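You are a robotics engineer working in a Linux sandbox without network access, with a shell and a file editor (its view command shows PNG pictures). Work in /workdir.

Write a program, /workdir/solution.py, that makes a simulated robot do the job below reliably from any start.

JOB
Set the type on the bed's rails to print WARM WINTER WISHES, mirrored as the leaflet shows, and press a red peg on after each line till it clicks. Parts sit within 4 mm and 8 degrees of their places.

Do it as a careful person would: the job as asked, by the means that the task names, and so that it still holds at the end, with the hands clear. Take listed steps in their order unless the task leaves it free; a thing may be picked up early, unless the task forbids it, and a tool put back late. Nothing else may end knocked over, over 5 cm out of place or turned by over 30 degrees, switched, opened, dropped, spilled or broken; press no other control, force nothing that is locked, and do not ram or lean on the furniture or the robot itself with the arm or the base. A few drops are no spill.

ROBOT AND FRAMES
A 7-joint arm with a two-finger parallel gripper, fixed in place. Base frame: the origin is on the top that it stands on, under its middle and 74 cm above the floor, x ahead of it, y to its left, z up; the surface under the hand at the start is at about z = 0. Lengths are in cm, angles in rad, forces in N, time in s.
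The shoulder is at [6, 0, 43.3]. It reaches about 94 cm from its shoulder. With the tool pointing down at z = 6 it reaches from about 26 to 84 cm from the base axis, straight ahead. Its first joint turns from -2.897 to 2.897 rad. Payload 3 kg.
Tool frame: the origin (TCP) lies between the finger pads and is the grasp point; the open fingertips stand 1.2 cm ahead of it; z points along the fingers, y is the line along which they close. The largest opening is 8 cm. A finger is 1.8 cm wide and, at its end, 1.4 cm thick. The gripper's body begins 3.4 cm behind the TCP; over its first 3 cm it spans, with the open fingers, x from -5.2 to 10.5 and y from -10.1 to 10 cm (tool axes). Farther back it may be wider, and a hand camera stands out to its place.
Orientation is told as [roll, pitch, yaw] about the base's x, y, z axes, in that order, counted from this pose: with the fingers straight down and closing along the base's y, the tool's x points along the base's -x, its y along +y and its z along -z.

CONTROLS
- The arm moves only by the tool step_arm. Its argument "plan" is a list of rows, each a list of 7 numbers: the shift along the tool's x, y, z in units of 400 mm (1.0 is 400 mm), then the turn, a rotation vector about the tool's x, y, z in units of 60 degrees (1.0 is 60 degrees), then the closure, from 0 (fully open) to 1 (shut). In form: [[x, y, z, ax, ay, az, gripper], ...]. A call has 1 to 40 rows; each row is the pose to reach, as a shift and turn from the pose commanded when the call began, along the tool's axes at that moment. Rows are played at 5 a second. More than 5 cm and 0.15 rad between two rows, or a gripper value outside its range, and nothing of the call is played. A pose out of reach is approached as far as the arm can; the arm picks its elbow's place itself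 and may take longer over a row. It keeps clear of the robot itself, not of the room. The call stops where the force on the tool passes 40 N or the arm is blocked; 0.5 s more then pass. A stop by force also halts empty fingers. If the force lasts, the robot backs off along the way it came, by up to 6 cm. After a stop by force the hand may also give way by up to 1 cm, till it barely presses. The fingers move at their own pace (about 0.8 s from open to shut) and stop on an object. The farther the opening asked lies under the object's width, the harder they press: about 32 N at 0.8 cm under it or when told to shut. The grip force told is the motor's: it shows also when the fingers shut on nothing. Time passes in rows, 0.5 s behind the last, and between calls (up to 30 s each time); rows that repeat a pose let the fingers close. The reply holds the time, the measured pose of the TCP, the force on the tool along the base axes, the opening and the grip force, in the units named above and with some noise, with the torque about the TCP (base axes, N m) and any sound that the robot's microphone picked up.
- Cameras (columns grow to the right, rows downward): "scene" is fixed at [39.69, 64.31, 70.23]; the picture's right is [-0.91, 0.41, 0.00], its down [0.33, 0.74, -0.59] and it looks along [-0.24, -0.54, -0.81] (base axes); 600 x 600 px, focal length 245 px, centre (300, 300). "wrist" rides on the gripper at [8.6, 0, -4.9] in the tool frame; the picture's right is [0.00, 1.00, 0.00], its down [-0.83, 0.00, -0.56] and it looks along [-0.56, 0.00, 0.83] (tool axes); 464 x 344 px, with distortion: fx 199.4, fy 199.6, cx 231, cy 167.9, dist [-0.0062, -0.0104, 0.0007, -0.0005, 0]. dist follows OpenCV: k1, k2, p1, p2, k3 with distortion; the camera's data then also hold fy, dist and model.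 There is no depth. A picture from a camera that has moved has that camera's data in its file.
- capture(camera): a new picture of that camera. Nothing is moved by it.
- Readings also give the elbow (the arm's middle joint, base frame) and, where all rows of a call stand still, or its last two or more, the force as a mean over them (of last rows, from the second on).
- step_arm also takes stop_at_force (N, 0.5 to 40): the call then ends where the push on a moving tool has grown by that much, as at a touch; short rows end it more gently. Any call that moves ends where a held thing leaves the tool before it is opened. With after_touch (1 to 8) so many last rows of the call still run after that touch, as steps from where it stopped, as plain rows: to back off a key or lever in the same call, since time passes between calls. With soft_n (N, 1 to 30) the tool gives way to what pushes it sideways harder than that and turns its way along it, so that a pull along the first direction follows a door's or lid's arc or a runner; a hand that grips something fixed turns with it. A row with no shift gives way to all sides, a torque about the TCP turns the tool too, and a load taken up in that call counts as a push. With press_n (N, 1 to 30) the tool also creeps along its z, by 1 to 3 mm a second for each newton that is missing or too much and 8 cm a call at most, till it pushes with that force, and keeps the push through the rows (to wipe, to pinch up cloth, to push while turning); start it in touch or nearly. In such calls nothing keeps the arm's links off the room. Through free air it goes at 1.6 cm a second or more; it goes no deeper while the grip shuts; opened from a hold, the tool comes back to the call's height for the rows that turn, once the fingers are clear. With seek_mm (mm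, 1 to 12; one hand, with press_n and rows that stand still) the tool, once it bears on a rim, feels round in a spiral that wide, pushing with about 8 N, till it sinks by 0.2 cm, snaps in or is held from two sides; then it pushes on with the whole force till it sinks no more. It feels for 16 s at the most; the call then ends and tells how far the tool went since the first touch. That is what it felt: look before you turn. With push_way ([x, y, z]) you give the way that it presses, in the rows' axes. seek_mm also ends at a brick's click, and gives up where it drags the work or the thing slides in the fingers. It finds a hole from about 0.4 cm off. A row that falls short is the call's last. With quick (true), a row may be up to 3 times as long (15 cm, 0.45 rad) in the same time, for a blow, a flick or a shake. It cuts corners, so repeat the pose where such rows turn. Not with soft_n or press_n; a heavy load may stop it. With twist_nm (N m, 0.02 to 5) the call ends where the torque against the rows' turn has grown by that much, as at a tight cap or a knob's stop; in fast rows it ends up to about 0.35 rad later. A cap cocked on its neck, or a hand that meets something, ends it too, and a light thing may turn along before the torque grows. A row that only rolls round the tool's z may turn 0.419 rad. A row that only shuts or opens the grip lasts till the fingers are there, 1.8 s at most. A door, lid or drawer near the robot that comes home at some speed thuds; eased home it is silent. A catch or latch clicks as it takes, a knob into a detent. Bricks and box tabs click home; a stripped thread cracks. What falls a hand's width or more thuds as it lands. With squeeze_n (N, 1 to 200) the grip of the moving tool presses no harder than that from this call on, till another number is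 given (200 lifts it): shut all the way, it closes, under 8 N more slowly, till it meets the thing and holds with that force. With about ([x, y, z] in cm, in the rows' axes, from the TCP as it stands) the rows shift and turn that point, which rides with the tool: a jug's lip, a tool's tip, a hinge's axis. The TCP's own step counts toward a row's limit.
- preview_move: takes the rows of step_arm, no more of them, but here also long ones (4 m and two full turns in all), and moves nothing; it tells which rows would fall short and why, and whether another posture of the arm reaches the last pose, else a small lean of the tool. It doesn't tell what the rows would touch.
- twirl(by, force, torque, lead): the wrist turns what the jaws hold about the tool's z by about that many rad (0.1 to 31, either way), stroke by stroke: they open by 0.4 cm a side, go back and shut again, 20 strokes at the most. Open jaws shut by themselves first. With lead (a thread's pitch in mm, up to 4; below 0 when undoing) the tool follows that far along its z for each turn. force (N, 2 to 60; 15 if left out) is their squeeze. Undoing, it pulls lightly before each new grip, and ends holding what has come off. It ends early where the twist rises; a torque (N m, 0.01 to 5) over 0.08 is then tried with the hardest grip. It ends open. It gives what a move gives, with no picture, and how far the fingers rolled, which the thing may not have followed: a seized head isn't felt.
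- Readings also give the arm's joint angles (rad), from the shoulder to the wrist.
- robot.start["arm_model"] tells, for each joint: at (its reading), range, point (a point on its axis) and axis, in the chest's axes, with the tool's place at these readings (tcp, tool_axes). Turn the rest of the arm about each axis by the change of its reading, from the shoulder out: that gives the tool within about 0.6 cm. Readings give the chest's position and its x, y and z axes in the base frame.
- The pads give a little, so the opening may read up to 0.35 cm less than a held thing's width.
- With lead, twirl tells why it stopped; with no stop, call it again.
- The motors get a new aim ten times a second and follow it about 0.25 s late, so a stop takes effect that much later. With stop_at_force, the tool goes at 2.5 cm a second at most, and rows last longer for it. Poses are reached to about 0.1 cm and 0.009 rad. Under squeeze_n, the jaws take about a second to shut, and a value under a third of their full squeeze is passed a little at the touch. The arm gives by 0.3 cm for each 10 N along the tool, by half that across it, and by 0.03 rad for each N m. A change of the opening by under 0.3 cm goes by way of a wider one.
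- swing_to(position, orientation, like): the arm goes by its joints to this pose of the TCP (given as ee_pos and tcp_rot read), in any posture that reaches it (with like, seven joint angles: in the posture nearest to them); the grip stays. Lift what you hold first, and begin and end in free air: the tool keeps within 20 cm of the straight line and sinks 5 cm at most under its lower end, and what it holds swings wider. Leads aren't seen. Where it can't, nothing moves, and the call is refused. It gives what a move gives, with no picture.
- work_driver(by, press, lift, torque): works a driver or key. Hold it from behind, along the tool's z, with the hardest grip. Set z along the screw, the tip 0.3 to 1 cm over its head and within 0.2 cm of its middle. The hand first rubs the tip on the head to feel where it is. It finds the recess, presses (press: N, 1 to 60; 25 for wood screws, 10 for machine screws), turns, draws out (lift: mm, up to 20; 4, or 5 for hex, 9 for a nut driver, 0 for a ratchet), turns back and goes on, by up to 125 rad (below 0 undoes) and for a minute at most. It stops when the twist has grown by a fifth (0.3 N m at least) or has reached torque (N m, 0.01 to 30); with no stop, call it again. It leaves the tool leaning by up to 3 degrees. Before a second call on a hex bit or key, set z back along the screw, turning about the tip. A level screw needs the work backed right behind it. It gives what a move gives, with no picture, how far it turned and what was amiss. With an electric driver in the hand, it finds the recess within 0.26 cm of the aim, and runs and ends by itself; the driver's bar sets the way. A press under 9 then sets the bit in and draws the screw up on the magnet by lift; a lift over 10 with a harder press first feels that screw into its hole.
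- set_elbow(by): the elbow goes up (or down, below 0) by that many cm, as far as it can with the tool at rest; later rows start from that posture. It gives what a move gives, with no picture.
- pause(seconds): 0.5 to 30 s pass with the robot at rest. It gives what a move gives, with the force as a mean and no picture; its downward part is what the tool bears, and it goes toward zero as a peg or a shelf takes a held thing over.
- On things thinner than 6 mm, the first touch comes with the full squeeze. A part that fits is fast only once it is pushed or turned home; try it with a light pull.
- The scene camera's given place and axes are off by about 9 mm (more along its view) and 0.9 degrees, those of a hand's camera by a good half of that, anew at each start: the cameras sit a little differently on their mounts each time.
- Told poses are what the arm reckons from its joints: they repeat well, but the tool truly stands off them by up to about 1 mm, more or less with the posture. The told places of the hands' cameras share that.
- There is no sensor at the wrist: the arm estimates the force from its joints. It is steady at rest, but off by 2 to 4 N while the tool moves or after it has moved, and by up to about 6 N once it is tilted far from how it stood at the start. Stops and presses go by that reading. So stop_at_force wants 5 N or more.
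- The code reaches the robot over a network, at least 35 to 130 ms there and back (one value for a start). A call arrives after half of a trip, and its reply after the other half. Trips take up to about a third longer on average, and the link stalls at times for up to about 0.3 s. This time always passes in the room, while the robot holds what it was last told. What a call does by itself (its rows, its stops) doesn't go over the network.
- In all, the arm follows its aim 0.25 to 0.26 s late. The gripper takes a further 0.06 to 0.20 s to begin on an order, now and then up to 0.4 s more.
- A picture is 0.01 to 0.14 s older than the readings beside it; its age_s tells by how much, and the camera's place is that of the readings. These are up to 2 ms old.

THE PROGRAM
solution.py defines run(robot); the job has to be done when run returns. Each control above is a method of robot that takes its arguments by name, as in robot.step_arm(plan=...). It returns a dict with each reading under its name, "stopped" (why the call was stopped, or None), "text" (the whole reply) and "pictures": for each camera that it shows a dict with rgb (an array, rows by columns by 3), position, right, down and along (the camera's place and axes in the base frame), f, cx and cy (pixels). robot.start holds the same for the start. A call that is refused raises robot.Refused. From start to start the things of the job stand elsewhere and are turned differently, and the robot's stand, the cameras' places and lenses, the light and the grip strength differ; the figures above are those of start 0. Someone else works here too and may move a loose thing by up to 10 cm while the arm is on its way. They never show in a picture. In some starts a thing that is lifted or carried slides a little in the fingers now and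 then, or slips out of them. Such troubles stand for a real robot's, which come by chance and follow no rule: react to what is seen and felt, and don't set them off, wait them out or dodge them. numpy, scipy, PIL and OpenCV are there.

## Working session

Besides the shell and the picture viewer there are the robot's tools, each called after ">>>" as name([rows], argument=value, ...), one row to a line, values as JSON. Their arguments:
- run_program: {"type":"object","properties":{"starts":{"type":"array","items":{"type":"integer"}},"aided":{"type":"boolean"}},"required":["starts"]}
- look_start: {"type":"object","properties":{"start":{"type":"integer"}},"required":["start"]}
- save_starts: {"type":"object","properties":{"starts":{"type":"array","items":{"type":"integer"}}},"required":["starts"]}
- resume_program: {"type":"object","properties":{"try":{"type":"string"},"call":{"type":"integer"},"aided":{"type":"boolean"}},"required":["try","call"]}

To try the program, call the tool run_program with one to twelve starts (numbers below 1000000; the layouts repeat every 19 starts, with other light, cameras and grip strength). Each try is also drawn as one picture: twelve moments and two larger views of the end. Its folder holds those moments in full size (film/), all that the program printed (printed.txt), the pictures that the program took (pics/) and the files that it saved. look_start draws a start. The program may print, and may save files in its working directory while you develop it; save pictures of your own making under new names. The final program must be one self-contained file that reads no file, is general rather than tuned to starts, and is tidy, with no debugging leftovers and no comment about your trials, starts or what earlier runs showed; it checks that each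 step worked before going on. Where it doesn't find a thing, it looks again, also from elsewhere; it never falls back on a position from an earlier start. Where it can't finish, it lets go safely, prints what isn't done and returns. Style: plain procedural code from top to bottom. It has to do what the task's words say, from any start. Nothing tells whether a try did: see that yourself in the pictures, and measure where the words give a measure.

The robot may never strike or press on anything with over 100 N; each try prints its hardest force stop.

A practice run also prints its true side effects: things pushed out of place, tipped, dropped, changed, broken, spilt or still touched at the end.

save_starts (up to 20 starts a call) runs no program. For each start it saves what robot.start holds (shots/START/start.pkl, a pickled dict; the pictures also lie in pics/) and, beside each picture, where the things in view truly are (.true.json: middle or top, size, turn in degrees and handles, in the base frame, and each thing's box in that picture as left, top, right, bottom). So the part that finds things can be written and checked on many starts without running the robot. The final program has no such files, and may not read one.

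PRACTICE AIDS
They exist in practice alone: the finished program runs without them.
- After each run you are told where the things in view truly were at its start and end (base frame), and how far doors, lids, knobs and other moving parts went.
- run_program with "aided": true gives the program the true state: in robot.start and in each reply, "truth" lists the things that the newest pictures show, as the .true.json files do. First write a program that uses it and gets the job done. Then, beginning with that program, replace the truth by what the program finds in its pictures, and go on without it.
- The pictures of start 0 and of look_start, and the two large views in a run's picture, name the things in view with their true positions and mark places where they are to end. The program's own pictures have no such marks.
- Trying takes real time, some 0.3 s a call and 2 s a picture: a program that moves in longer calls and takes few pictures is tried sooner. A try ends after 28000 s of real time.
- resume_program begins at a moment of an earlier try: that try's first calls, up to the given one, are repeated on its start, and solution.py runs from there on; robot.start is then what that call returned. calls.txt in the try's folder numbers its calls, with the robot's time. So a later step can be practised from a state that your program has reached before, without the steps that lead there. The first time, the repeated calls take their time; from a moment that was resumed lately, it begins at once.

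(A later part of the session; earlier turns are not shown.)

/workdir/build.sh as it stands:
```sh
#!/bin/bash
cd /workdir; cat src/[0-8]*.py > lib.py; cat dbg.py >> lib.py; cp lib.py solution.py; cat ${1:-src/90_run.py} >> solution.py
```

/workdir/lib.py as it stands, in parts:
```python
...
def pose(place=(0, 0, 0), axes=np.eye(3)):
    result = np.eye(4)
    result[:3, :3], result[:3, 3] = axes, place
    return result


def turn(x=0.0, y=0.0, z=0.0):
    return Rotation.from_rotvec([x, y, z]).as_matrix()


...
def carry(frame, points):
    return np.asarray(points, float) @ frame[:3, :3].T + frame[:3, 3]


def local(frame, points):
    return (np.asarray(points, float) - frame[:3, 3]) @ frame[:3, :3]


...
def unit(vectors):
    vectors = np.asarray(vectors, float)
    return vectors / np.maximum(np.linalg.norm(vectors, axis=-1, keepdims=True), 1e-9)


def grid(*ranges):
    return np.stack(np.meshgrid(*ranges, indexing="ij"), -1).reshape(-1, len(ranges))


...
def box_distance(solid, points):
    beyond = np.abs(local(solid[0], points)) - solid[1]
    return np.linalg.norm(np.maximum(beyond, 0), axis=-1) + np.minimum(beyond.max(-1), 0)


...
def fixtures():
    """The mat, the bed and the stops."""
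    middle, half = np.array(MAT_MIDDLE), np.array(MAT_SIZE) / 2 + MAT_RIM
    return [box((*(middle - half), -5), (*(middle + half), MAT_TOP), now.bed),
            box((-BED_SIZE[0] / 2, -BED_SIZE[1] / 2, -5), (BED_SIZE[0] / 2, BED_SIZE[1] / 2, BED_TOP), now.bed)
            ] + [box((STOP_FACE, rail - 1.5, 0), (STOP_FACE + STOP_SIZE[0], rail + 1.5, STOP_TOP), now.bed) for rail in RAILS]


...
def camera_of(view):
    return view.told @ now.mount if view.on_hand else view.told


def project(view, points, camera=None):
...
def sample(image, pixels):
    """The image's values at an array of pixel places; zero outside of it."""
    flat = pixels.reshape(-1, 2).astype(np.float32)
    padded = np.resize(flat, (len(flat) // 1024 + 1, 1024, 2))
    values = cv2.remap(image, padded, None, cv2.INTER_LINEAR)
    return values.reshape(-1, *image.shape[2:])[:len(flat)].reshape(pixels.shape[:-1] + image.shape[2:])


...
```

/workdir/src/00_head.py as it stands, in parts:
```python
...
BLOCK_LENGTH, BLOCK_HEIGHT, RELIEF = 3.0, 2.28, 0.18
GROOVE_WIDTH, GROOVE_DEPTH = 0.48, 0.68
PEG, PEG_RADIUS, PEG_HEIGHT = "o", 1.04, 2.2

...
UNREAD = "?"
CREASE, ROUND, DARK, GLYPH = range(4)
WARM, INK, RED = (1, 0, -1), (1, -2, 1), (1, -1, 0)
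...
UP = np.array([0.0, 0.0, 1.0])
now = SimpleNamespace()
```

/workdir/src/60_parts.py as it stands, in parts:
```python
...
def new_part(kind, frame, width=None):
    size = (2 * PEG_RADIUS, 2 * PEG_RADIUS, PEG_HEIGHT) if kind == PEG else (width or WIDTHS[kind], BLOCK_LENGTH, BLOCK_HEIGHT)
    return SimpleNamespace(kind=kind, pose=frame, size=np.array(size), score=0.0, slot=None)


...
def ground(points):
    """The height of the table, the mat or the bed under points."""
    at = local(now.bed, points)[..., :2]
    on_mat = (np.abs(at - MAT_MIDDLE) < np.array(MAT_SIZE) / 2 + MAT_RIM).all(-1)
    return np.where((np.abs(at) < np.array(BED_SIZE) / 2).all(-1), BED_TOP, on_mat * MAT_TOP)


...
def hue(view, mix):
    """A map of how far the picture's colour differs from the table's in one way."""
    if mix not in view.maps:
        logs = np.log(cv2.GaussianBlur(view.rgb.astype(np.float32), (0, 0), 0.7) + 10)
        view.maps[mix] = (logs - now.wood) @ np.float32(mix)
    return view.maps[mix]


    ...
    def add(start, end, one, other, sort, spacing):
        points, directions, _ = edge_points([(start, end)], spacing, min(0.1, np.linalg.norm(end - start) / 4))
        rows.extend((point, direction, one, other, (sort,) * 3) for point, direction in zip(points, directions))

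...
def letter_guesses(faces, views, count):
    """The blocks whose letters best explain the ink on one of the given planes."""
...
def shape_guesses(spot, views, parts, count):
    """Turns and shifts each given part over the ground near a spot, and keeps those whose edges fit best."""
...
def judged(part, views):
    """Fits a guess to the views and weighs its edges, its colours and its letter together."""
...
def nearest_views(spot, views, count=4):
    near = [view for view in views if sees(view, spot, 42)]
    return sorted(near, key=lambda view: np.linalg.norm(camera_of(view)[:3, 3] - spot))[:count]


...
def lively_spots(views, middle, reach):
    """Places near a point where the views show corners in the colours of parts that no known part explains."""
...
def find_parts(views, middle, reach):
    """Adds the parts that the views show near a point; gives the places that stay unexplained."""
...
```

```bash
cd /workdir && cat src/60_parts.py exp1.py off.py t8.py geo.py
```

```text
# ---------------------------------------------------------------- fitting a part to pictures

def new_part(kind, frame, width=None):
    size = (2 * PEG_RADIUS, 2 * PEG_RADIUS, PEG_HEIGHT) if kind == PEG else (width or WIDTHS[kind], BLOCK_LENGTH, BLOCK_HEIGHT)
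    return SimpleNamespace(kind=kind, pose=frame, size=np.array(size), score=0.0, slot=None)


def corners_of(part):
    if part.kind != PEG:
        return carry(part.pose, grid(*[(-half, half) for half in part.size / 2]))
    angles, ends = grid(np.radians(np.arange(0, 360, 15)), (-0.5, 0.5)).T
    return carry(part.pose, np.c_[np.cos(angles) * PEG_RADIUS, np.sin(angles) * PEG_RADIUS, ends * PEG_HEIGHT])


def ground(points):
    """The height of the table, the mat or the bed under points."""
    at = local(now.bed, points)[..., :2]
    on_mat = (np.abs(at - MAT_MIDDLE) < np.array(MAT_SIZE) / 2 + MAT_RIM).all(-1)
    return np.where((np.abs(at) < np.array(BED_SIZE) / 2).all(-1), BED_TOP, on_mat * MAT_TOP)


def learn_wood(views):
    """Notes the table's colour, against which all other colours are judged."""
    spots = carry(now.bed, grid(np.arange(-44, 44.0, 2), (-17, -14, -11, 20), [0]))
    seen = np.vstack([sample(view.rgb, project(view, spots))[sees(view, spots, 40)] for view in views])
    logs = np.log(seen + 10.0)
    now.wood = np.float32(np.median(logs - logs.mean(1, keepdims=True), 0))


def hue(view, mix):
    """A map of how far the picture's colour differs from the table's in one way."""
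    if mix not in view.maps:
        logs = np.log(cv2.GaussianBlur(view.rgb.astype(np.float32), (0, 0), 0.7) + 10)
        view.maps[mix] = (logs - now.wood) @ np.float32(mix)
    return view.maps[mix]


def sees(view, points, within=100):
    eye = camera_of(view)[:3, 3]
    return (sample(open_view(view), project(view, points)) > 0.99) & (np.linalg.norm(points - eye, axis=-1) < within)


@lru_cache(None)
def part_edges(kind, width):
    """Points on a part's edges, with their directions, the normals of the two faces there and their sort."""
    rows = []

    def add(start, end, one, other, sort, spacing):
        points, directions, _ = edge_points([(start, end)], spacing, min(0.1, np.linalg.norm(end - start) / 4))
        rows.extend((point, direction, one, other, (sort,) * 3) for point, direction in zip(points, directions))

    if kind == PEG:
        angles = np.radians(np.arange(0, 361, 10))
        ring, axis = PEG_RADIUS * np.c_[np.cos(angles), np.sin(angles), 0 * angles], UP * PEG_HEIGHT / 2
        for a, b in zip(ring, ring[1:]):
            add(a - axis, a + axis, turn(z=-np.radians(5)) @ a, turn(z=np.radians(5)) @ a, ROUND, 0.25)
            for side in (-1, 1):
                add(a + side * axis, b + side * axis, a + b, side * UP, ROUND, 1)
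    else:
        end, slit, foot = BLOCK_LENGTH / 2, GROOVE_WIDTH / 2, -BLOCK_HEIGHT / 2
        top, roof, across = -foot - RELIEF, foot + GROOVE_DEPTH, np.array([width / 2, 0, 0])
        profile = np.array([(0, slit, foot), (0, end, foot), (0, end, top), (0, -end, top), (0, -end, foot),
                            (0, -slit, foot), (0, -slit, roof), (0, slit, roof)])
        normals = np.cross(np.roll(profile, -1, 0) - profile, across)
        for k, (a, b) in enumerate(zip(profile, np.roll(profile, -1, 0))):
            for side in (-across, across):
                if k < 5:
                    add(a + side, b + side, side, normals[k], CREASE, 0.3)
                else:
                    add(*(a + side, b + side)[::1 if side[0] > 0 else -1], side, side, DARK, 0.12)
            if k in (0, 5):
                add(*(a - across, a + across)[::1 if k else -1], -UP, -UP, DARK, 0.3)
            elif k < 5:
                add(a - across, a + across, normals[k - 1], normals[k], CREASE, 0.3)
        for polygon in GLYPHS.get(kind, []):
            corners = np.c_[np.array(polygon) / 10, np.full(len(polygon), -foot)]
            for a, b in zip(corners, np.roll(corners, -1, 0)):
                add(a, b, UP, np.cross(UP, b - a), GLYPH, 0.25)
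    points, directions, one, other, sorts = np.array(rows, float).transpose(1, 0, 2)
    return points, directions, unit(one), unit(other), sorts[:, 0]


def facing_edges(part, eyes):
    """The part's edge points as eyes in its own frame see them, and which of them show."""
    points, _, one, other, sorts = part_edges(part.kind, part.size[0])
    sight = unit(eyes[..., None, :] - points)
    first, second = (sight * one).sum(-1), (sight * other).sum(-1)
    shown = np.select([sorts == CREASE, sorts == ROUND], [np.maximum(first, second) > 0.03, first * second < 0], first > 0.3)
    return points - ((sorts == GLYPH) & (second > 0))[..., None] * UP * RELIEF, shown


def other_solids(part):
    """What may hide a part: its neighbours, the mat, the bed, the stops, the leaflet and the stand."""
    return ([(other.pose, other.size / 2) for other in now.parts
             if other is not part and 1.2 < apart(other.pose, part.pose)[0] < 10]
            + [(frame, half - 0.05) for frame, half in fixtures()] + big_solids()[4:6])


def edges_seen(view, part, reach, solids):
    """The part's edge points that a view should show, and what the search across each of them finds."""
    eye = camera_of(view)[:3, 3]
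    _, directions, one, other, sorts = part_edges(part.kind, part.size[0])
    points, shown = facing_edges(part, local(part.pose, eye))
    spots, directions = carry(part.pose, points), directions @ part.pose[:3, :3].T
    shown &= sees(view, spots) & ~hidden(eye, spots + 0.1 * UP, solids)
    places, normals, weights = np.zeros((len(spots), 2)), np.zeros((len(spots), 2)), np.zeros(len(spots))
    outward = np.sign((np.cross(directions, eye - spots) * (spots - part.pose[:3, 3])).sum(1))
    directions = np.where((sorts == ROUND)[:, None], directions * outward[:, None], directions)
    for chosen, mix in ((sorts == CREASE, None), (sorts == ROUND, RED), (sorts >= DARK, (0, 1.5, 0))):
        chosen = chosen & shown
        if chosen.any():
            image = mixed(view, mix) if mix else tones(view)
            places[chosen], normals[chosen], strength = seek_edges(view, image, spots[chosen], directions[chosen], reach, bool(mix))
            weights[chosen] = strength ** 2 / (strength ** 2 + 0.25 ** 2)
    return spots[shown], places[shown], normals[shown], weights[shown], sorts[shown]


def mixed(view, mix):
    if ("mixed", mix) not in view.maps:
        view.maps["mixed", mix] = tones(view) @ np.float32(mix)
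    return view.maps["mixed", mix]


def rest_terms(part):
    """Equations for a small motion that would set the part down on its ground, if it lies near enough."""
    middle, axes = part.pose[:3, 3], part.pose[:3, :3]
    corners = corners_of(part)
    upward = axes[:, np.abs(axes[2]).argmax()]
    upward = upward * np.sign(upward[2])
    if part.kind == PEG and abs(axes[2, 2]) < 0.7:
        upward = unit(UP - axes[:, 2] * axes[2, 2])
    gap = ground(middle) - middle[2] + ((middle - corners) @ upward).max()
    if upward[2] > 0.985 and abs(gap) < 0.45:
        return np.eye(6)[2:5] * 60, np.r_[gap, np.cross(upward, UP)[:2]] * 60
    lowest = corners[corners[:, 2].argmin()]
    gap = ground(lowest) - lowest[2]
    firm = 15 * (abs(gap) < 0.45)
    return np.r_[UP, np.cross(lowest - middle, UP)][None] * firm, np.array([gap * firm])


def fit_part(part, views, reaches=(3, 2.5, 2, 1.5, 1.5), terms=rest_terms):
    """Moves a part until its edges lie on those in the pictures; its score tells how well they do."""
    solids = other_solids(part)
    for count, reach in enumerate(reaches):
        middle, slopes, misses, weights, sizes = part.pose[:3, 3], [], [], [], []
        for view in views:
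            spots, places, normals, weight, sorts = edges_seen(view, part, reach, solids)
            pixels = project(view, spots + 0.01 * np.eye(4, 3)[:, None])
            slope = ((pixels[:3] - pixels[3]) * normals).sum(2).T / 0.01
            slopes.append(np.c_[slope, np.cross(spots - middle, slope)])
            misses.append(((places - pixels[3]) * normals).sum(1))
            weights.append(weight)
            sizes.append(np.full(len(spots), 1 / np.sum((camera_of(view)[:3, 3] - middle) ** 2)))
        slopes, misses, weights, sizes = (np.concatenate(column) for column in (slopes, misses, weights, sizes))
        rows, wanted = terms(part) if count or len(reaches) < 3 else (np.eye(6)[2:5] * 5, np.zeros(3))
        step = np.zeros(6)
        for _ in range(4):
            robust = weights / (1 + ((misses - slopes @ step) / (0.3 * reach)) ** 2) ** 2
            step = np.linalg.solve(slopes.T @ (slopes * robust[:, None]) + rows.T @ rows + 10 * np.eye(6),
                                   slopes.T @ (robust * misses) + rows.T @ wanted)
        part.pose = pose(middle + step[:3], turn(*step[3:]) @ part.pose[:3, :3])
    support = weights / (1 + ((misses - slopes @ step) / 0.7) ** 4)
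    part.score = (support * sizes).sum() / (sizes.sum() + 10 / 400)
    return part


@lru_cache(None)
def glyph_picture(letter):
    """The letter's ink, a pixel to the half millimetre with its middle at 40, as blurred as the camera sees it."""
    picture = np.zeros((81, 81), np.uint8)
    cv2.fillPoly(picture, [np.int32((np.array(polygon) * 2 + 40) * 16) for polygon in GLYPHS[letter]], 255, shift=4)
    return cv2.GaussianBlur(picture.astype(np.float32) / 255, (0, 0), 2.0)


def ink_on(face, points, views):
    """The ink at points of a plane, averaged over the views that face it; None where too few do."""
    spots, total, weight = carry(face, points), 0, 0
    for view in views:
        sight = camera_of(view)[:3, 3] - face[:3, 3]
        squareness = unit(sight) @ face[:3, 2]
        if squareness > 0.25:
            pixels = project(view, spots)
            worth = sample(open_view(view, 2), pixels) * (squareness / (sight @ sight) * 400) ** 3
            total, weight = total + worth * np.clip(sample(hue(view, INK), pixels), 0, 0.45), weight + worth
    return total / (weight + 1e-9) if np.mean(weight > 0) > 0.75 else None


def ink_match(part, views):
    """How well the ink on the block's face agrees with its letter, from 0 to 1."""
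    points = grid(np.arange(-1.6, 1.61, 0.08), np.arange(-1.44, 1.45, 0.08), [0])
    points = points[np.abs(points[:, 0]) < part.size[0] / 2 + 0.1]
    ink = ink_on(part.pose @ pose(UP * (BLOCK_HEIGHT - RELIEF) / 2), points, views)
    if ink is None or ink.std() < 0.025:
        return 0.0
    return np.corrcoef(ink, sample(glyph_picture(part.kind), points[:, :2] * 20 + 40))[0, 1]


# ---------------------------------------------------------------- finding parts

@lru_cache(None)
def glyph_bank():
    """Every letter at every turn, on a disc of points, ready for correlation."""
    cells = grid(np.arange(-13, 14), np.arange(-13, 14))
    cells = cells[np.hypot(*cells.T) < 13.5]
    choices = [(letter, angle) for letter in GLYPHS for angle in np.radians(np.arange(0, 360, 8))]
    bank = np.array([sample(glyph_picture(letter), cells @ turn(z=angle)[:2, :2] * 2.5 + 40) for letter, angle in choices])
    return cells, choices, np.float32(unit(bank - bank.mean(1, keepdims=True)))


def letter_guesses(faces, views, count):
    """The blocks whose letters best explain the ink on one of the given planes."""
    cells, choices, bank = glyph_bank()
    shifts = grid(np.arange(-11, 12), np.arange(-11, 12))
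    points = grid(np.arange(-24, 25) / 8, np.arange(-24, 25) / 8, [0])
    guesses = []
    for face in faces:
        ink = ink_on(face, points, views)
        if ink is not None and ink.std() > 0.015:
            windows = np.float32(ink)[((shifts[:, None] + cells + 24) * [49, 1]).sum(2)]
            windows -= windows.mean(1, keepdims=True)
            match = (windows / (np.linalg.norm(windows, axis=1, keepdims=True) + 0.2)) @ bank.T
            for k in np.argsort(-match.max(0))[:40]:
                shift = shifts[match[:, k].argmax()] / 8
                frame = face @ flat_pose(*shift, choices[k][1], (RELIEF - BLOCK_HEIGHT) / 2)
                guesses.append((match[:, k].max(), new_part(choices[k][0], frame)))
    return distinct([guess for guess in guesses if guess[0] > 0.4], count)


def distinct(guesses, count):
    """The best of scored guesses that differ from each other."""
    kept = []
    for _, part in sorted(guesses, key=lambda guess: -guess[0]):
        if len(kept) < count and not any(other.kind == part.kind and abs(other.size[0] - part.size[0]) < 0.1
                                         and np.all(np.less(apart(other.pose, part.pose), (0.6, 0.35))) for other in kept):
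            kept.append(part)
    return kept


def slopes_of(view, blur):
    """The picture's structure tensor."""
    if ("slopes", blur) not in view.maps:
        across, down = (cv2.Sobel(tones(view), cv2.CV_32F, k, 1 - k, scale=1 / 8) for k in (1, 0))
        tensor = np.dstack([(across * across).sum(2), (across * down).sum(2), (down * down).sum(2)])
        view.maps["slopes", blur] = cv2.GaussianBlur(tensor, (0, 0), blur)
    return view.maps["slopes", blur]


def shape_guesses(spot, views, parts, count):
    """Turns and shifts each given part over the ground near a spot, and keeps those whose edges fit best."""
    shifts = grid(np.arange(-1.2, 1.21, 0.2), np.arange(-1.2, 1.21, 0.2), [0])
    guesses = []
    for part in parts:
        height = -corners_of(part)[:, 2].min() + ground(spot)
        frames = np.array([flat_pose(*spot[:2], yaw, height) @ part.pose for yaw in np.radians(np.arange(0, 360, 12))])
        directions = part_edges(part.kind, part.size[0])[1]
        total, weight = 0, 1e-9
        for view in views[:3]:
            eye = camera_of(view)[:3, 3]
            points, shown = facing_edges(part, ((eye - frames[:, :3, 3])[:, None] @ frames[:, :3, :3])[:, 0])
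            order = np.argsort(~shown, axis=1, kind="stable")[:, :shown.sum(1).max():2]
            rows = np.arange(len(frames))[:, None]
            spots = points[rows, order] @ frames[:, :3, :3].transpose(0, 2, 1) + frames[:, None, :3, 3]
            pixels = project(view, spots)
            along = unit(project(view, spots + 0.05 * directions[order] @ frames[:, :3, :3].transpose(0, 2, 1)) - pixels)
            moves = project(view, frames[0, :3, 3] + shifts) - project(view, frames[0, :3, 3])
            xx, xy, yy = np.moveaxis(sample(slopes_of(view, 0.8), np.float32(pixels) + np.float32(moves)[:, None, None]), -1, 0)
            x, y = np.float32(np.moveaxis(along, -1, 0))
            answer = (xx * (y * y - 0.5 * x * x) + yy * (x * x - 0.5 * y * y) - 3 * xy * x * y) / (xx + yy + 0.06)
            worth = shown[rows, order] * sees(view, spots) / np.sum((eye - spot) ** 2)
            total, weight = total + (np.maximum(answer, 0) * worth).sum(2), weight + worth.sum(1)
        match = total / (weight + 5 / 400)
        guesses += [(match[:, k].max(), new_part(part.kind, shifted(frames[k], shifts[match[:, k].argmax()]), part.size[0]))
                    for k in np.argsort(-match.max(0))[:6]]
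    return distinct(guesses, count)


def colour_fit(part, views):
    """How well the colours on a part's faces suit its kind and its pose, from 0 to 1."""
    points = grid(*[np.linspace(-0.33, 0.33, 4) * size for size in part.size])
    worth = []
    for view in views:
        eye = local(part.pose, camera_of(view)[:3, 3])
        for axis in range(3):
            face = np.unique(np.where(np.arange(3) == axis, np.sign(eye[axis]) * part.size[axis] / 2, points), axis=0)
            spots = carry(part.pose, points if part.kind == PEG else face)
            spots = spots[sees(view, spots) & ~hidden(camera_of(view)[:3, 3], spots, other_solids(part))]
            squareness = unit(eye - face.mean(0))[axis] * np.sign(eye[axis])
            if len(spots) > 8 and squareness > 0.2:
                warm, ink, red = (sample(hue(view, mix), project(view, spots)) for mix in (WARM, INK, RED))
                if part.kind == PEG:
                    good = np.mean(red > 0.35)
                elif axis == 2 and eye[2] > 0:
                    good = min(1, np.mean(ink > 0.1) / 0.15) * np.mean((warm > -0.3) & (red < 0.75))
                else:
                    good = np.mean((warm > -0.05) & (ink < 0.12))
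                worth.append((good, squareness / (eye @ eye)))
    return np.average(np.array(worth)[:, 0], weights=np.array(worth)[:, 1]) if worth else 0.0


def judged(part, views):
    """Fits a guess to the views and weighs its edges, its colours and its letter together."""
    fit_part(part, views)
    part.read = ink_match(part, views) if part.kind in GLYPHS else 0.0
    part.colour = colour_fit(part, views)
    part.worth = part.score * part.colour * (part.read + 0.3 if part.kind in GLYPHS else 1.0)
    return part


def nearest_views(spot, views, count=4):
    near = [view for view in views if sees(view, spot, 42)]
    return sorted(near, key=lambda view: np.linalg.norm(camera_of(view)[:3, 3] - spot))[:count]


def identify(spot, views):
    """The part that best explains what the views show at a spot, or None."""
    views = nearest_views(spot, views)
    if not views:
        return None
    around = spot + grid((-0.8, 0, 0.8), (-0.8, 0, 0.8), [0])
    levels = np.unique(ground(spot + 2 * (around - spot)))
    leans = [turn(z=heading) @ turn(y=0.4) for heading in np.radians(np.arange(0, 360, 45))]
    rests = [np.eye(3), turn(y=np.pi / 2), turn(x=np.pi / 2), turn(x=np.pi)]
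    if np.mean([sample(hue(view, RED), project(view, around)) for view in views[:2]], 0).max() > 0.55:
        pegs = [new_part(PEG, pose(axes=axes)) for axes in (rests[0], rests[1], leans[0])]
        best = max((judged(part, views) for part in shape_guesses(spot, views, pegs, 4)), key=lambda part: part.worth)
        if best.worth > 0.5:
            return best
    flat = [pose((*spot[:2], level + BLOCK_HEIGHT)) for level in levels]
    leaning = [pose((*spot[:2], levels[0] + 1.7), axes) @ pose(UP * 1.1) for axes in leans]
    blocks = [new_part(UNREAD, pose(axes=axes), width) for axes in rests for width in (1.3, 2.0, 2.4, 3.0)]
    tried = [judged(part, views) for face in flat for part in letter_guesses([face], views, 2)]
    if len(levels) > 1 or not any(part.read > 0.9 and part.worth > 0.75 for part in tried):
        tried += [judged(part, views) for part in letter_guesses(leaning, views, 6)]
    if not any(part.read > 0.85 and part.worth > 0.6 for part in tried):
        tried += [judged(part, views) for part in shape_guesses(spot, views, blocks, 10)]
    return max(tried, key=lambda part: part.worth)


def lively_spots(views, middle, reach):
    """Places near a point where the views show corners in the colours of parts that no known part explains."""
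    xs, ys = (np.arange(-far, far, 0.4) + at for at, far in zip(local(now.bed, middle), reach))
    spots = carry(now.bed, grid(xs, ys, [0]))
    spots[:, 2] = ground(spots) + 1.3
    total, weight = 0, 1e-9
    for view in views:
        eye = camera_of(view)[:3, 3]
        usable = (hue(view, WARM) > -0.1) | (hue(view, INK) > 0.2)
        usable = np.uint8(cv2.dilate(np.uint8(usable), np.ones((3, 3))) * open_view(view, 8))
        for part in now.parts + [new_part("W", now.bed @ pose((STOP_FACE + 0.4, rail, BED_TOP + 0.3)), 0.8) for rail in RAILS]:
            grown = part.pose[:3, 3] + 1.25 * (corners_of(part) - part.pose[:3, 3])
            if (local(camera_of(view), grown)[:, 2] > 2).all():
                cv2.fillConvexPoly(usable, cv2.convexHull(np.int32(project(view, grown))), 0)
        tensor = slopes_of(view, 0.8)
        tensor = tensor * (usable / (tensor[..., 0] + tensor[..., 2] + 0.3))[..., None]
        xx, xy, yy = cv2.split(cv2.GaussianBlur(tensor, (0, 0), 7))
        corners = (xx + yy) / 2 - np.hypot((xx - yy) / 2, xy)
        corners += cv2.GaussianBlur(usable * np.float32(hue(view, INK) > 0.2) / 3, (0, 0), 7)
        worth = (sees(view, spots, 42) & ~hidden(eye, spots, big_solids()[4:6])) / np.sum((spots - eye) ** 2, 1) ** 2
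        total, weight = total + worth * sample(corners, project(view, spots)), weight + worth
    lively = np.float32(total / weight).reshape(len(xs), len(ys))
    lively = cv2.GaussianBlur(lively, (0, 0), 1.2)
    peaks = ((lively == cv2.dilate(lively, np.ones((5, 5)))) & (lively > 0.08)).ravel()
    peaks &= np.min([box_distance(solid, spots) for solid in big_solids()[1:5]], 0) > 0.5
    order = np.argsort(-lively.ravel()[peaks])
    return spots[peaks][order], lively.ravel()[peaks][order]


def find_parts(views, middle, reach):
    """Adds the parts that the views show near a point; gives the places that stay unexplained."""
    doubts = []
    for spot, liveliness in zip(*lively_spots(views, middle, reach)):
        if all(box_distance((part.pose, part.size / 2), spot) > 0.3 for part in now.parts):
            part = identify(spot, views)
            if part and part.worth > 0.42 and all(apart(part.pose, other.pose)[0] > 1.3 for other in now.parts):
                now.parts.append(part)
            elif liveliness > 0.15:
                doubts.append(spot)
    return [spot for spot in doubts if all(box_distance((part.pose, part.size / 2), spot) > 0.8 for part in now.parts)]


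def begin(robot):
    vars(now).clear()
    now.robot, now.mount, now.parts, now.opening = robot, np.eye(4), [], 8.0
    note(robot.start)
    now.aim = now.tool
    read_arm_model(robot.start)


def run(robot):
    begin(robot)
    first = [make_view(robot.start["pictures"][name], name == "wrist") for name in ("scene", "wrist")]
    for v in first: SAVE(v)
    score, now.bed = find_mat(first[:1])
    now.leaflet = now.bed @ pose((*LEAFLET_FOOT, 0), turn(x=np.pi / 2 - LEAFLET_LEAN))
    yaw = yaw_of(now.bed)
    DBG(score, now.bed[:2, 3], yaw)
    for u, v, d, s, h in [(0, 8, 28, 0.3, 1.57), (0, 0, 18, 0.42, 2.9), (0, 0, 17, 0.0, 1.57), (0, 0, 18, 0.42, 0.2), (-14, 19, 20, 0.3, 0.4),
                          (-12, -14, 22, 0.2, 1.57), (-33, -11, 22, 0.2, 1.57), (-37, 5, 22, 0.2, 1.57), (-33, 18, 21, 0.1, 1.57), (-11, 19, 21, 0.0, 1.57),
                          (11, 19, 21, 0.0, 1.57), (32, 18, 21, 0.1, 1.57), (34, 4, 22, 0.2, 1.57), (29, -8, 22, 0.2, 1.57), (9, -14, 22, 0.2, 1.57), (14, 19, 20, 0.3, 2.7)]:
        got = look_at(carry(now.bed, (u, v, 1.5)), d, s, yaw + h)
        DBG(u, v, len(got), now.tool[:3, 3], now.tool[:3, 2], now.joints, np.array(apart(now.tool, now.aim)) * 10, now.reply['stopped'])
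    snap('scene')
    W = [v for v in _V if v.on_hand][1:]
    calibrate(W[:4]); calibrate(W); find_leaflet(W)
    yaw = yaw_of(now.bed)
    for u, v, d, s, h in [(-6, 0, 13.5, 0.6, 0.0), (-6, 0, 13.5, 0.6, 3.14), (-5, 0, 13.5, 0.6, 1.57), (5, 0, 13.5, 0.6, 0.0), (5, 0, 13.5, 0.6, 1.57)]:
        got = look_at(carry(now.bed, (u, v, 2.2)), d, s, yaw + h)
        DBG(u, v, len(got), now.tool[:3, 3], now.tool[:3, 2], now.joints, np.array(apart(now.tool, now.aim)) * 10, now.reply['stopped'])
import pickle,sys,types
sys.path.insert(0,'/workdir')
import lib
from lib import *
from geo import start,truth
from mont import mont
def setup(s):
    st=start(s%19); vars(now).clear()
    now.mount,now.parts,now.opening=np.eye(4),[],8.0
    note(st); now.aim=now.tool; read_arm_model(st); return st
def load(path):
    V=[]
    with open(path+'/views.pkl','rb') as f:
        while True:
            try: V.append(SimpleNamespace(maps={},**pickle.load(f)))
            except EOFError:
                if int(path.split('/')[-1][:3])<=5:
                    for v in V: v.centre=v.centre-0.5
                return V
import os,glob
np.set_printoptions(precision=3,suppress=True,linewidth=200)
def calib(run,n=None):
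    s=int(run.split('start')[1]); setup(s); V=load(run); W=[v for v in V[2:] if v.on_hand]
    if os.path.exists(run+'/cal.pkl'): now.mount,now.bed=pickle.load(open(run+'/cal.pkl','rb'))
    else:
        now.bed=find_mat(V[:1])[1]; calibrate(W[:4]); calibrate(W[:n or 16]); pickle.dump((now.mount,now.bed),open(run+'/cal.pkl','wb'))
    now.leaflet = now.bed @ pose((*LEAFLET_FOOT, 0), turn(x=np.pi / 2 - LEAFLET_LEAN))
    return s,W
def rect(v,frame,w,h,s,img=None):
    X,Y=np.meshgrid(np.arange(-w/2+s/2,w/2,s),np.arange(h/2-s/2,-h/2,-s))
    uv=project(v,carry(frame,np.dstack([X,Y,0*X]))).astype(np.float32)
    return cv2.remap(v.rgb if img is None else img,uv,None,cv2.INTER_CUBIC), cv2.remap(open_view(v),uv,None,cv2.INTER_LINEAR)
RUNS=sorted(glob.glob('runs/00[456]_*'))
lib.DBG=lambda *a:print(*[np.round(x, 2).tolist() if isinstance(x, (np.ndarray, float)) else x for x in a])

def prep(run):
    d=lib.DBG; lib.DBG=lambda *a:None
    s,W=calib(run); find_leaflet(W[:16]); learn_wood(W[:16]); lib.DBG=d
    return s,W
def short(t):
    n=t['name']; return '*' if 'snow' in n else 'o' if 'peg' in n else n.split()[1].upper() if 'letter' in n else n
def crop(v,c,half=3.2,px=160,parts=()):
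    cam=camera_of(v); d=np.linalg.norm(c-cam[:3,3]); p=project(v,c); r=half*200/local(cam,c)[2]
    k=px/(2*r); M=np.array([[-k,0,px/2+k*p[0]],[0,-k,px/2+k*p[1]]])
    im=cv2.warpAffine(v.rgb[:,:,::-1],M,(px,px),flags=cv2.INTER_CUBIC)
    im=np.clip(im*(170/max(np.percentile(im,95),40)),0,255).astype(np.uint8).copy()
    for part in parts:
        pts,shown=facing_edges(part,local(part.pose,cam[:3,3]))
        q=project(v,carry(part.pose,pts[shown]))@M[:,:2].T+M[:,2]
        for a in q: cv2.circle(im,(int(a[0]*8),int(a[1]*8)),6,(255,255,0),-1,cv2.LINE_AA,3)
    return im
from off import *
import time, multiprocessing as mp
cv2.setNumThreads(1)
def one(run):
    s,W=prep(run); A=W; W=W[:16] if '006' not in run else W[:-5]; T=truth(s%19)
    t0=time.time(); doubts=find_parts(W,carry(now.bed,(0,-1,0)),(52,32)); dt=time.time()-t0
    doubts=[d for d in doubts if np.linalg.norm(np.abs(local(now.bed,d)[:2]-MAT_MIDDLE)-np.array(MAT_SIZE)/2)>2]; out='%s %.0fs n=%d %s doubts %s'%(run[5:],dt,len(now.parts),''.join(sorted(p.kind for p in now.parts)),[local(now.bed,d)[:2].round().tolist() for d in doubts])
    ims=[]
    def add(c,parts,txt):
        V=nearest_views(c,W)
        if V: im=crop(V[0],c,parts=parts,px=150); cv2.putText(im,txt,(2,12),0,0.42,(255,255,255)); ims.append(im)
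    for t in T:
        if short(t) not in list(WIDTHS)+['o']: continue
        p=min(now.parts,key=lambda p:np.linalg.norm(p.pose[:3,3]-t['centre'])); d=p.pose[:3,3]-t['centre']; tilt=np.degrees(np.arccos(min(1,p.pose[2,2])))
        dy=(np.degrees(yaw_of(p.pose))-t['yaw']+180)%360-180
        if p.kind in 'IHN*': dy=(dy+90)%180-90
        if t['tilt']>60 or p.kind=='o': dy=0
        if np.linalg.norm(d)>0.25 or (p.kind!=short(t) and t['tilt']<60) or abs(tilt-t['tilt'])>4 or abs(dy)>5:
            out+='\n   BAD %s tilt %d at %s: %s w%.1f d=%s tilt %.0f dyaw %.0f worth %.2f'%(short(t),t['tilt'],local(now.bed,t['centre'])[:2].round(),p.kind,p.size[0],d.round(1),tilt,dy,p.worth)
            if np.linalg.norm(d)>2: add(np.array(t['centre']),[],'%d miss %s'%(s,short(t)))
    for p in now.parts:
        if (p.kind=='?' and (p.worth<.55 or abs(p.pose[2,0])<.99)) or (p.kind=='o' and (p.pose[2,2]<.99 or p.worth<.55)) or (p.kind in WIDTHS and (p.read<0.85 or p.worth<.6)): add(p.pose[:3,3],[p],'%d %s %.2f %.2f t%d'%(s,p.kind,p.worth,p.read,np.degrees(np.arccos(min(1,p.pose[2,2])))))
    for d in doubts: add(d,[],'%d doubt'%s)
    pickle.dump(now.parts,open(run+'/parts.pkl','wb'))
    return out,ims
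R=[r for r in RUNS if len(sys.argv)<2 or r.split('start')[1] in sys.argv[1:]]
with mp.Pool(2) as P: res=P.map(one,R)
for o,_ in res: print(o)
mont([i for _,ims in res for i in ims],12,1,'a.png')
import numpy as np, cv2, pickle, json
def cam_of(p):
    R=np.array([p['right'],p['down'],p['along']],float).T
    U,_,Vt=np.linalg.svd(R); R=U@Vt
    return dict(R=R,t=np.array(p['position'],float),f=np.array([p['f'],p.get('fy',p['f'])]),c=np.array([p['cx'],p['cy']]),k=np.array(p.get('dist',np.zeros(5)),float),rgb=p['rgb'])
def proj(c,P):
    q=(P-c['t'])@c['R']; z=np.maximum(q[...,2],1e-3); x=q[...,0]/z; y=q[...,1]/z
    r2=np.minimum(x*x+y*y,3.0); k=c['k']; s=1+r2*(k[0]+r2*k[1])
    return np.stack([x*s+2*k[2]*x*y+k[3]*(r2+2*x*x),y*s+k[2]*(r2+2*y*y)+2*k[3]*x*y],-1)*c['f']+c['c']
def ray(c,uv):
    K=np.array([[c['f'][0],0,c['c'][0]],[0,c['f'][1],c['c'][1]],[0,0,1]])
    q=cv2.undistortPoints(np.array(uv,float).reshape(-1,1,2),K,c['k']).reshape(-1,2)
    return np.c_[q,np.ones(len(q))]@c['R'].T
def onz(c,uv,z):
    d=ray(c,uv); return c['t']+d*((z-c['t'][2])/d[:,2:])
def ortho(c,x0,x1,y0,y1,z,s):
    X,Y=np.meshgrid(np.arange(x0,x1,s),np.arange(y1,y0,-s))
    uv=proj(c,np.dstack([X,Y,np.full_like(X,z)])).astype(np.float32)
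    return cv2.remap(c['rgb'],uv[...,0],uv[...,1],cv2.INTER_CUBIC)
def start(s): return pickle.load(open(f'/workdir/shots/{s}/start.pkl','rb'))
def truth(s):
    T={}
    for c in ('scene','wrist'):
        for t in json.load(open(f'/workdir/shots/{s}/pics/000_{c}.true.json'))['things']: T[(t['name'],tuple(t['centre']))]=t
    return list(T.values())
```

View /workdir/start0/pics/000_scene.png

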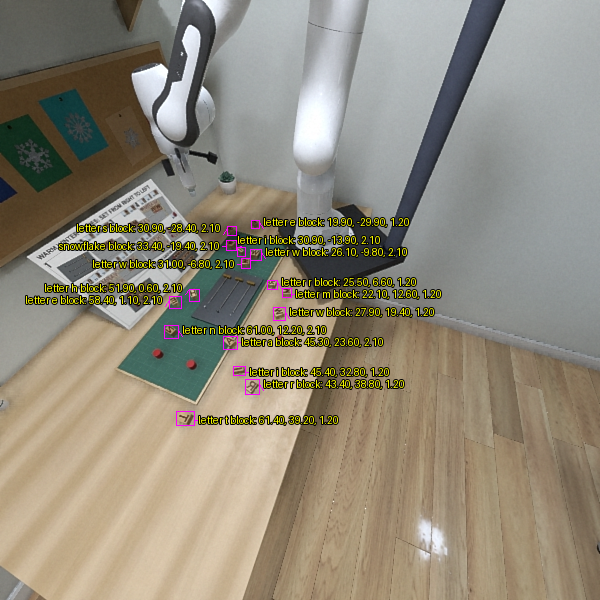

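```bash
cd /workdir && export OMP_NUM_THREADS=1 OPENBLAS_NUM_THREADS=1 && ./build.sh exp1.py && time python t8.py; cat t11.py mont.py v1.py; ls runs
```

```text
004_start0 6s n=19 *AEEHIIMNRRSSTWWWoo doubts [[-9.0, -23.0]]
004_start15 8s n=18 *AEEHIIMNRRSTWWooo doubts []
   BAD W tilt 21 at [-29. -11.]: W w3.0 d=[-0.1 -0.1  0. ] tilt 26 dyaw -0 worth 0.77
   BAD W tilt 29 at [-2. 19.]: o w2.1 d=[15.  11.2  0.2] tilt 0 dyaw 0 worth 0.59
004_start6 4s n=20 *?EEHIIMNRRSSTWWWooo doubts []
005_start1 8s n=19 *?AEEHIIMNRRSSTWooo doubts [[37.0, 7.0]]
   BAD W tilt 19 at [36.  6.]: W w3.0 d=[-1.2 -6.  -0.5] tilt 0 dyaw 56 worth 0.94
005_start10 8s n=20 *??AEEHIIMNRSTWWWooo doubts [[-19.0, 27.0]]
005_start11 6s n=20 *?AEEHIIMNRSSTWWWooo doubts []
005_start2 7s n=19 *?AEEHIIMNRRSTWWWoo doubts [[-25.0, -9.0]]
   BAD N tilt 19 at [-29.  20.]: N w2.0 d=[-0.1  0.3  0.2] tilt 24 dyaw 1 worth 0.49
005_start3 11s n=20 ?AEEHIIMNRRSSTWWWooo doubts []
   BAD * tilt 90 at [23. 21.]: ? w3.0 d=[-0.2 -0.1  0.1] tilt 89 dyaw 0 worth 0.47
005_start4 6s n=20 *AEEHIIMNRRSSTWWWooo doubts []
005_start5 7s n=19 *?EEHIMNRRSSTWWWooo doubts []
   BAD A tilt 90 at [-19. -13.]: o w2.1 d=[ 3.5  1.4 -0. ] tilt 0 dyaw 0 worth 0.55
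005_start7 6s n=20 *?AEEHIIMNRRSSTWWooo doubts []
   BAD W tilt 0 at [-20. -23.]: ? w3.0 d=[-0.2 -0.  -0.1] tilt 0 dyaw -90 worth 0.64
005_start8 7s n=19 *?AEEHIMNRSSTWWWooo doubts []
   BAD I tilt 0 at [-23.  18.]: o w2.1 d=[-0.8  4.  -0.1] tilt 0 dyaw 0 worth 0.60
005_start9 6s n=20 *AEEHIIMNRRSSTWWWooo doubts [[-20.0, 27.0]]
006_start13 7s n=20 *??EEHIIMNRRSTWWWooo doubts []
   BAD R tilt 0 at [-32.   6.]: R w2.1 d=[-0.2  0.2 -0.1] tilt 0 dyaw -0 worth 0.93
006_start14 7s n=20 *?AEEHIINRRSSTWWWooo doubts []
006_start16 7s n=19 *??AEEHIINRRSSWWWoo doubts [[21.0, 18.0]]
   BAD H tilt 21 at [ 4. 20.]: H w2.0 d=[0.  0.  0.2] tilt 26 dyaw -0 worth 0.45
006_start17 10s n=17 ??AEHIIMNRRSTWWoo doubts [[-14.0, 21.0], [-6.0, -13.0], [6.0, 20.0]]
   BAD * tilt 0 at [30. 15.]: ? w2.0 d=[-0.3  0.3 -0.1] tilt 0 dyaw 179 worth 0.57
   BAD W tilt 20 at [ -6. -11.]: I w1.3 d=[12.   8.7  0.4] tilt 0 dyaw -45 worth 0.93
   BAD S tilt 29 at [ 6. 19.]: I w1.3 d=[-6.8 -0.9  0.2] tilt 0 dyaw 70 worth 1.03
006_start18 9s n=20 *??AEEHIIMNRRSWWWooo doubts []
006_start19 6s n=21 *?AEEHIIMNRRSSTWWWooo doubts []
006_start25 7s n=21 ???EEHIIMNRRSSTWWWooo doubts []
   BAD * tilt 0 at [16.  1.]: ? w3.0 d=[-0.  -0.2 -0.1] tilt 0 dyaw 90 worth 0.64
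006_start34 5s n=19 *AEEHIIMNRRSSTWWooo doubts [[-2.0, 21.0]]
   BAD W tilt 29 at [-2. 19.]: o w2.1 d=[15.2 11.2  0.2] tilt 0 dyaw 0 worth 0.62
from off import *
acc=[];ims=[];res=[]
for run in RUNS[3:]:
    s,W=prep(run); P=pickle.load(open(run+'/parts.pkl','rb')); now.parts=P
    for p in P:
        c=p.pose[:3,3]
        for v in nearest_views(c,W):
            e=camera_of(v)[:3,3]-c; d=np.linalg.norm(e)
            if p.kind=='*' and p.read>.9 and d<22 and e[2]/d>.85:
                for r in range(6):
                    im,m=rect(v,p.pose@flat_pose(0,0,r*np.pi/3,BLOCK_HEIGHT/2-.04),3,3,0.01,tones(v)[...,1].copy())
                    if m.min()>.99: acc.append((im-np.percentile(im,20))/(np.percentile(im,70)-np.percentile(im,20))*(20/d)**4)
            if p.kind=='o' and p.pose[2,2]>.99 and d<24:
                sp,pl,n,w,_=edges_seen(v,p,2,[]); r=((pl-project(v,sp))*n).sum(1)
                res+=list(zip(local(p.pose,sp)[:,2],r,w))
                if d<17.5 and len(ims)<8 and len(sp)>40: ims.append(crop(v,c,half=2.2,px=300,parts=[p]))
res=np.array(res)
for lo,hi in ((-1.2,-1.05),(-1.05,-.5),(-.5,.5),(.5,1.05),(1.05,1.2)):
    k=(res[:,0]>lo)&(res[:,0]<=hi); print(lo,hi,k.sum(),np.percentile(res[k,1],[10,50,90]),res[k,2].mean())
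a=np.sum(acc,0); a=(a+a[::-1])/2; a=(a-a.min())/(np.percentile(a,80)-a.min()); print(len(acc))
a=np.dstack([np.clip(a*200,0,255).astype(np.uint8)]*3).copy(); b=a.copy()
cv2.polylines(b,[np.int32(np.array(GLYPHS['*'][0])*10+150)],True,(0,255,255))
mont(ims+[a,b],5,1.2,'a.png')
import sys,cv2,numpy as np
def mont(ims,cols,scale=1.0,out='a.png'):
    ims=[cv2.resize(i,None,fx=scale,fy=scale,interpolation=cv2.INTER_CUBIC) if scale!=1 else i for i in ims]
    h=max(i.shape[0] for i in ims); w=max(i.shape[1] for i in ims)
    rows=(len(ims)+cols-1)//cols
    M=np.zeros((rows*h,cols*w,3),np.uint8)
    for k,i in enumerate(ims):
        if i.ndim==2: i=np.dstack([i]*3)
        M[k//cols*h:k//cols*h+i.shape[0],k%cols*w:k%cols*w+i.shape[1]]=i
    cv2.imwrite(out,M)
if __name__=='__main__':
    mont([cv2.imread(f)[::-1,::-1] if 'wrist' in f else cv2.imread(f) for f in sys.argv[4:]],int(sys.argv[2]),float(sys.argv[3]),sys.argv[1])
from off import *
run=sys.argv[1]
s,W=calib(run)
idx=[int(a) for a in sys.argv[4:]] or range(len(W))
mont([W[k].rgb[::-1,::-1,::-1] for k in idx],int(sys.argv[2]),float(sys.argv[3]),'a.png')
print(len(W))
for t in truth(s): print(t)
002_start6
003_start6
004_start0
004_start15
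004_start6
005_start1
005_start10
005_start11
005_start2
005_start3
005_start4
005_start5
005_start7
005_start8
005_start9
006_start13
006_start14
006_start16
006_start17
006_start18
006_start19
006_start25
006_start34
007_start12
008_start12
009_start9
real	1m24.620s
user	2m29.742s
sys	0m3.343s
```

```bash
cd /workdir && export OMP_NUM_THREADS=1 OPENBLAS_NUM_THREADS=1 && python - <<'E'
import re
p='src/00_head.py'; s=open(p).read()
s=s.replace('PEG, PEG_RADIUS, PEG_HEIGHT = "o", 1.04, 2.2','PEG, PEG_RADIUS, PEG_HEIGHT, PEG_CHAMFER = "o", 1.08, 2.2, 0.18')
open(p,'w').write(s)
p='src/60_parts.py'; s=open(p).read()
old=s[s.index('        ring, axis = PEG_RADIUS'):s.index('    else:\n        end, slit')]
new='''        ring, axis = np.c_[np.cos(angles), np.sin(angles), 0 * angles], UP * PEG_HEIGHT / 2
        foot, shoulder = PEG_RADIUS * ring - axis, PEG_RADIUS * ring + axis - PEG_CHAMFER * UP
        crown = (PEG_RADIUS - PEG_CHAMFER) * ring + axis
        for k, outward in enumerate(unit(ring[:-1] + ring[1:])):
            add(foot[k], shoulder[k], turn(z=-np.radians(10)) @ outward, outward, ROUND, 0.25)
            for rim, one, other in ((foot, -UP, outward), (shoulder, outward, outward + UP), (crown, outward + UP, UP)):
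                add(rim[k], rim[k + 1], one, other, ROUND, 1)
'''
s=s.replace(old,new)
s=s.replace("(sizes.sum() + 10 / 400)","(sizes.sum() + 3 / 400)")
old=s[s.index('def identify(spot'):s.index('def lively_spots')]
new='''def resting_planes(spot):
    """The level planes near a spot, and the slopes that lean there on an edge of the mat or the bed."""
    levels = [pose((*spot[:2], level)) for level in np.unique(ground(spot + grid((-1.6, 0, 1.6), (-1.6, 0, 1.6), [0])))]
    slopes = []
    for frame, half in fixtures()[:2]:
        at = local(frame, spot)
        for axis in (0, 1):
            if abs(abs(at[axis]) - half[axis]) < 2.8 and abs(at[1 - axis]) < half[1 - axis] + 1.5:
                outward = np.eye(3)[axis] * np.sign(at[axis])
                edge = np.where(np.abs(outward + UP) > 0, (outward + UP) * half, at)
                slopes += [frame @ pose(edge, turn(*np.cross(UP, outward) * tilt)) for tilt in (0.32, 0.41, 0.5)]
    return levels, slopes


def behind_spot(plane, spot, view, height):
    """The plane's frame moved along it, under the point at that height over it which the view sees at the spot."""
    eye, at = local(plane, camera_of(view)[:3, 3]), local(plane, spot)
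    return plane @ pose(eye + (at - eye) * (eye[2] - height) / (eye[2] - at[2]) - height * UP)


def clashes(part):
    """Whether a part would stand inside of a known one."""
    inner = carry(part.pose, grid(*[(-0.3 * size, 0, 0.3 * size) for size in part.size]))
    return any(box_distance((other.pose, other.size / 2), inner).min() < -0.25 for other in now.parts if other is not part)


def identify(spot, views):
    """The part that best explains what the views show at a spot, or None."""
    views = nearest_views(spot, views)
    if not views:
        return None
    levels, slopes = ([behind_spot(plane, spot, views[0], 1.7) for plane in planes] for planes in resting_planes(spot))
    rests = [np.eye(3), turn(y=np.pi / 2), turn(x=np.pi / 2), turn(x=np.pi)]
    face, tried = pose(UP * BLOCK_HEIGHT), []

    def weigh(guesses):
        tried.extend(part for part in (judged(guess, views) for guess in guesses if not clashes(guess)) if not clashes(part))
        return max(tried, key=lambda part: part.worth * (0.7 if part.kind == UNREAD else 1), default=None)

    around = spot + grid((-0.8, 0, 0.8), (-0.8, 0, 0.8), [0])
    if np.mean([sample(hue(view, RED), project(view, around)) for view in views[:2]], 0).max() > 0.55:
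        pegs = [new_part(PEG, pose(axes=axes)) for axes in (rests[0], rests[1], rests[3], turn(y=0.42))]
        best = weigh(shape_guesses(spot, views, pegs, 8))
        if best and best.worth > 0.55:
            return best
    best = weigh([part for plane in levels + slopes for part in letter_guesses([plane @ face], views, 2)])
    if best and best.read > 0.85 and best.worth > 0.65:
        return best
    leans = [levels[0] @ pose(UP * 1.7, turn(z=heading) @ turn(y=0.4)) @ pose(UP * 1.1) for heading in np.arange(8) * np.pi / 4]
    blocks = [new_part(UNREAD, pose(axes=axes), width) for axes in rests for width in (1.3, 2.0, 2.4, 3.0)]
    return weigh(letter_guesses(leans, views, 4) + shape_guesses(spot, views, blocks, 10))


'''
s=s.replace(old,new)
old=s[s.index('def find_parts'):]
new='''def find_parts(views, middle, reach):
    """Adds the parts that the views show near a point; gives the places that stay unexplained."""
    known, doubts = -1, []
    while len(now.parts) > known:
        known, earlier, doubts = len(now.parts), doubts, []
        for spot, liveliness in zip(*lively_spots(views, middle, reach)):
            if all(box_distance((part.pose, part.size / 2), spot) > 0.3 for part in now.parts):
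                part = None if any(np.linalg.norm(spot - other) < 0.5 for other, _ in earlier) else identify(spot, views)
                if part and part.worth > 0.5:
                    now.parts.append(part)
                else:
                    doubts.append((spot, liveliness))
    return [spot for spot, liveliness in doubts if liveliness > 0.15]
'''
s=s.replace(old,new)
open(p,'w').write(s)
E
./build.sh exp1.py && time python t8.py
```

```text
004_start0 6s n=19 *AEEHIIMNRRSSTWWWoo doubts [[-9.0, -23.0]]
004_start15 10s n=18 *AEEHIIMNRRSTWWooo doubts []
   BAD W tilt 29 at [-2. 19.]: o w2.2 d=[14.9 11.1  0.2] tilt 180 dyaw 0 worth 0.63
004_start6 8s n=20 *?EEHIIMNRRSSTWWWooo doubts []
   BAD * tilt 0 at [16.  1.]: * w2.7 d=[ 0.  -0.  -0.1] tilt 0 dyaw -60 worth 0.50
005_start1 10s n=20 *?AEEHIIMNRRSSTWWooo doubts []
005_start10 10s n=20 *??AEEHIIMNRSTWWWooo doubts [[-19.0, 27.0]]
005_start11 8s n=20 *?AEEHIIMNRSSTWWWooo doubts []
   BAD * tilt 0 at [  5. -17.]: * w2.7 d=[-0.1 -0.  -0.1] tilt 0 dyaw 60 worth 0.55
005_start2 8s n=19 *?AEEHIIMNRRSTWWWoo doubts [[-25.0, -9.0]]
   BAD N tilt 19 at [-29.  20.]: N w2.0 d=[0.2 0.3 0.1] tilt 24 dyaw -0 worth 0.62
005_start3 13s n=19 AEEHIIMNRRSSTWWWooo doubts [[24.0, 20.0]]
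   BAD * tilt 90 at [23. 21.]: I w1.3 d=[-1.1 -6.1  0.3] tilt 24 dyaw 0 worth 0.65
005_start4 7s n=20 *AEEHIIMNRRSSTWWWooo doubts []
005_start5 8s n=20 *??EEHIMNRRSSTWWWooo doubts []
005_start7 8s n=20 *?AEEHIIMNRRSSTWWooo doubts []
   BAD W tilt 0 at [-20. -23.]: ? w3.0 d=[-0.2 -0.  -0.1] tilt 0 dyaw -90 worth 0.72
005_start8 8s n=20 *?AEEHIIMNRSSTWWWooo doubts []
005_start9 7s n=20 *AEEHIIMNRRSSTWWWooo doubts [[-20.0, 27.0]]
006_start13 8s n=20 *??EEHIIMNRRSTWWWooo doubts []
   BAD R tilt 0 at [-32.   6.]: R w2.1 d=[-0.2  0.2 -0.1] tilt 0 dyaw -0 worth 0.95
006_start14 7s n=20 *?AEEHIINRRSSTWWWooo doubts []
006_start16 8s n=19 *??AEEIINRRSSWWWooo doubts [[4.0, 21.0]]
   BAD H tilt 21 at [ 4. 20.]: W w3.0 d=[-0.5  6.5  0.1] tilt 24 dyaw -107 worth 0.85
006_start17 9s n=18 *?AEHIIMNRRSSTWWoo doubts [[-14.0, 21.0], [-6.0, -13.0]]
   BAD W tilt 20 at [ -6. -11.]: I w1.3 d=[12.   8.7  0.4] tilt 0 dyaw -44 worth 0.98
006_start18 9s n=20 *??AEEHIIMNRRSWWWooo doubts []
006_start19 6s n=20 *AEEHIIMNRRSSTWWWooo doubts []
006_start25 9s n=20 *??EEHIIMNRRSSTWWWoo doubts [[3.0, -20.0]]
   BAD I tilt 0 at [34. 10.]: I w1.3 d=[ 0.4 -0.1 -0. ] tilt 0 dyaw 0 worth 0.72
006_start34 6s n=20 *AEEHIIMNRRSSTWWWooo doubts []
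real	1m40.260s
user	2m57.919s
sys	0m3.220s
```

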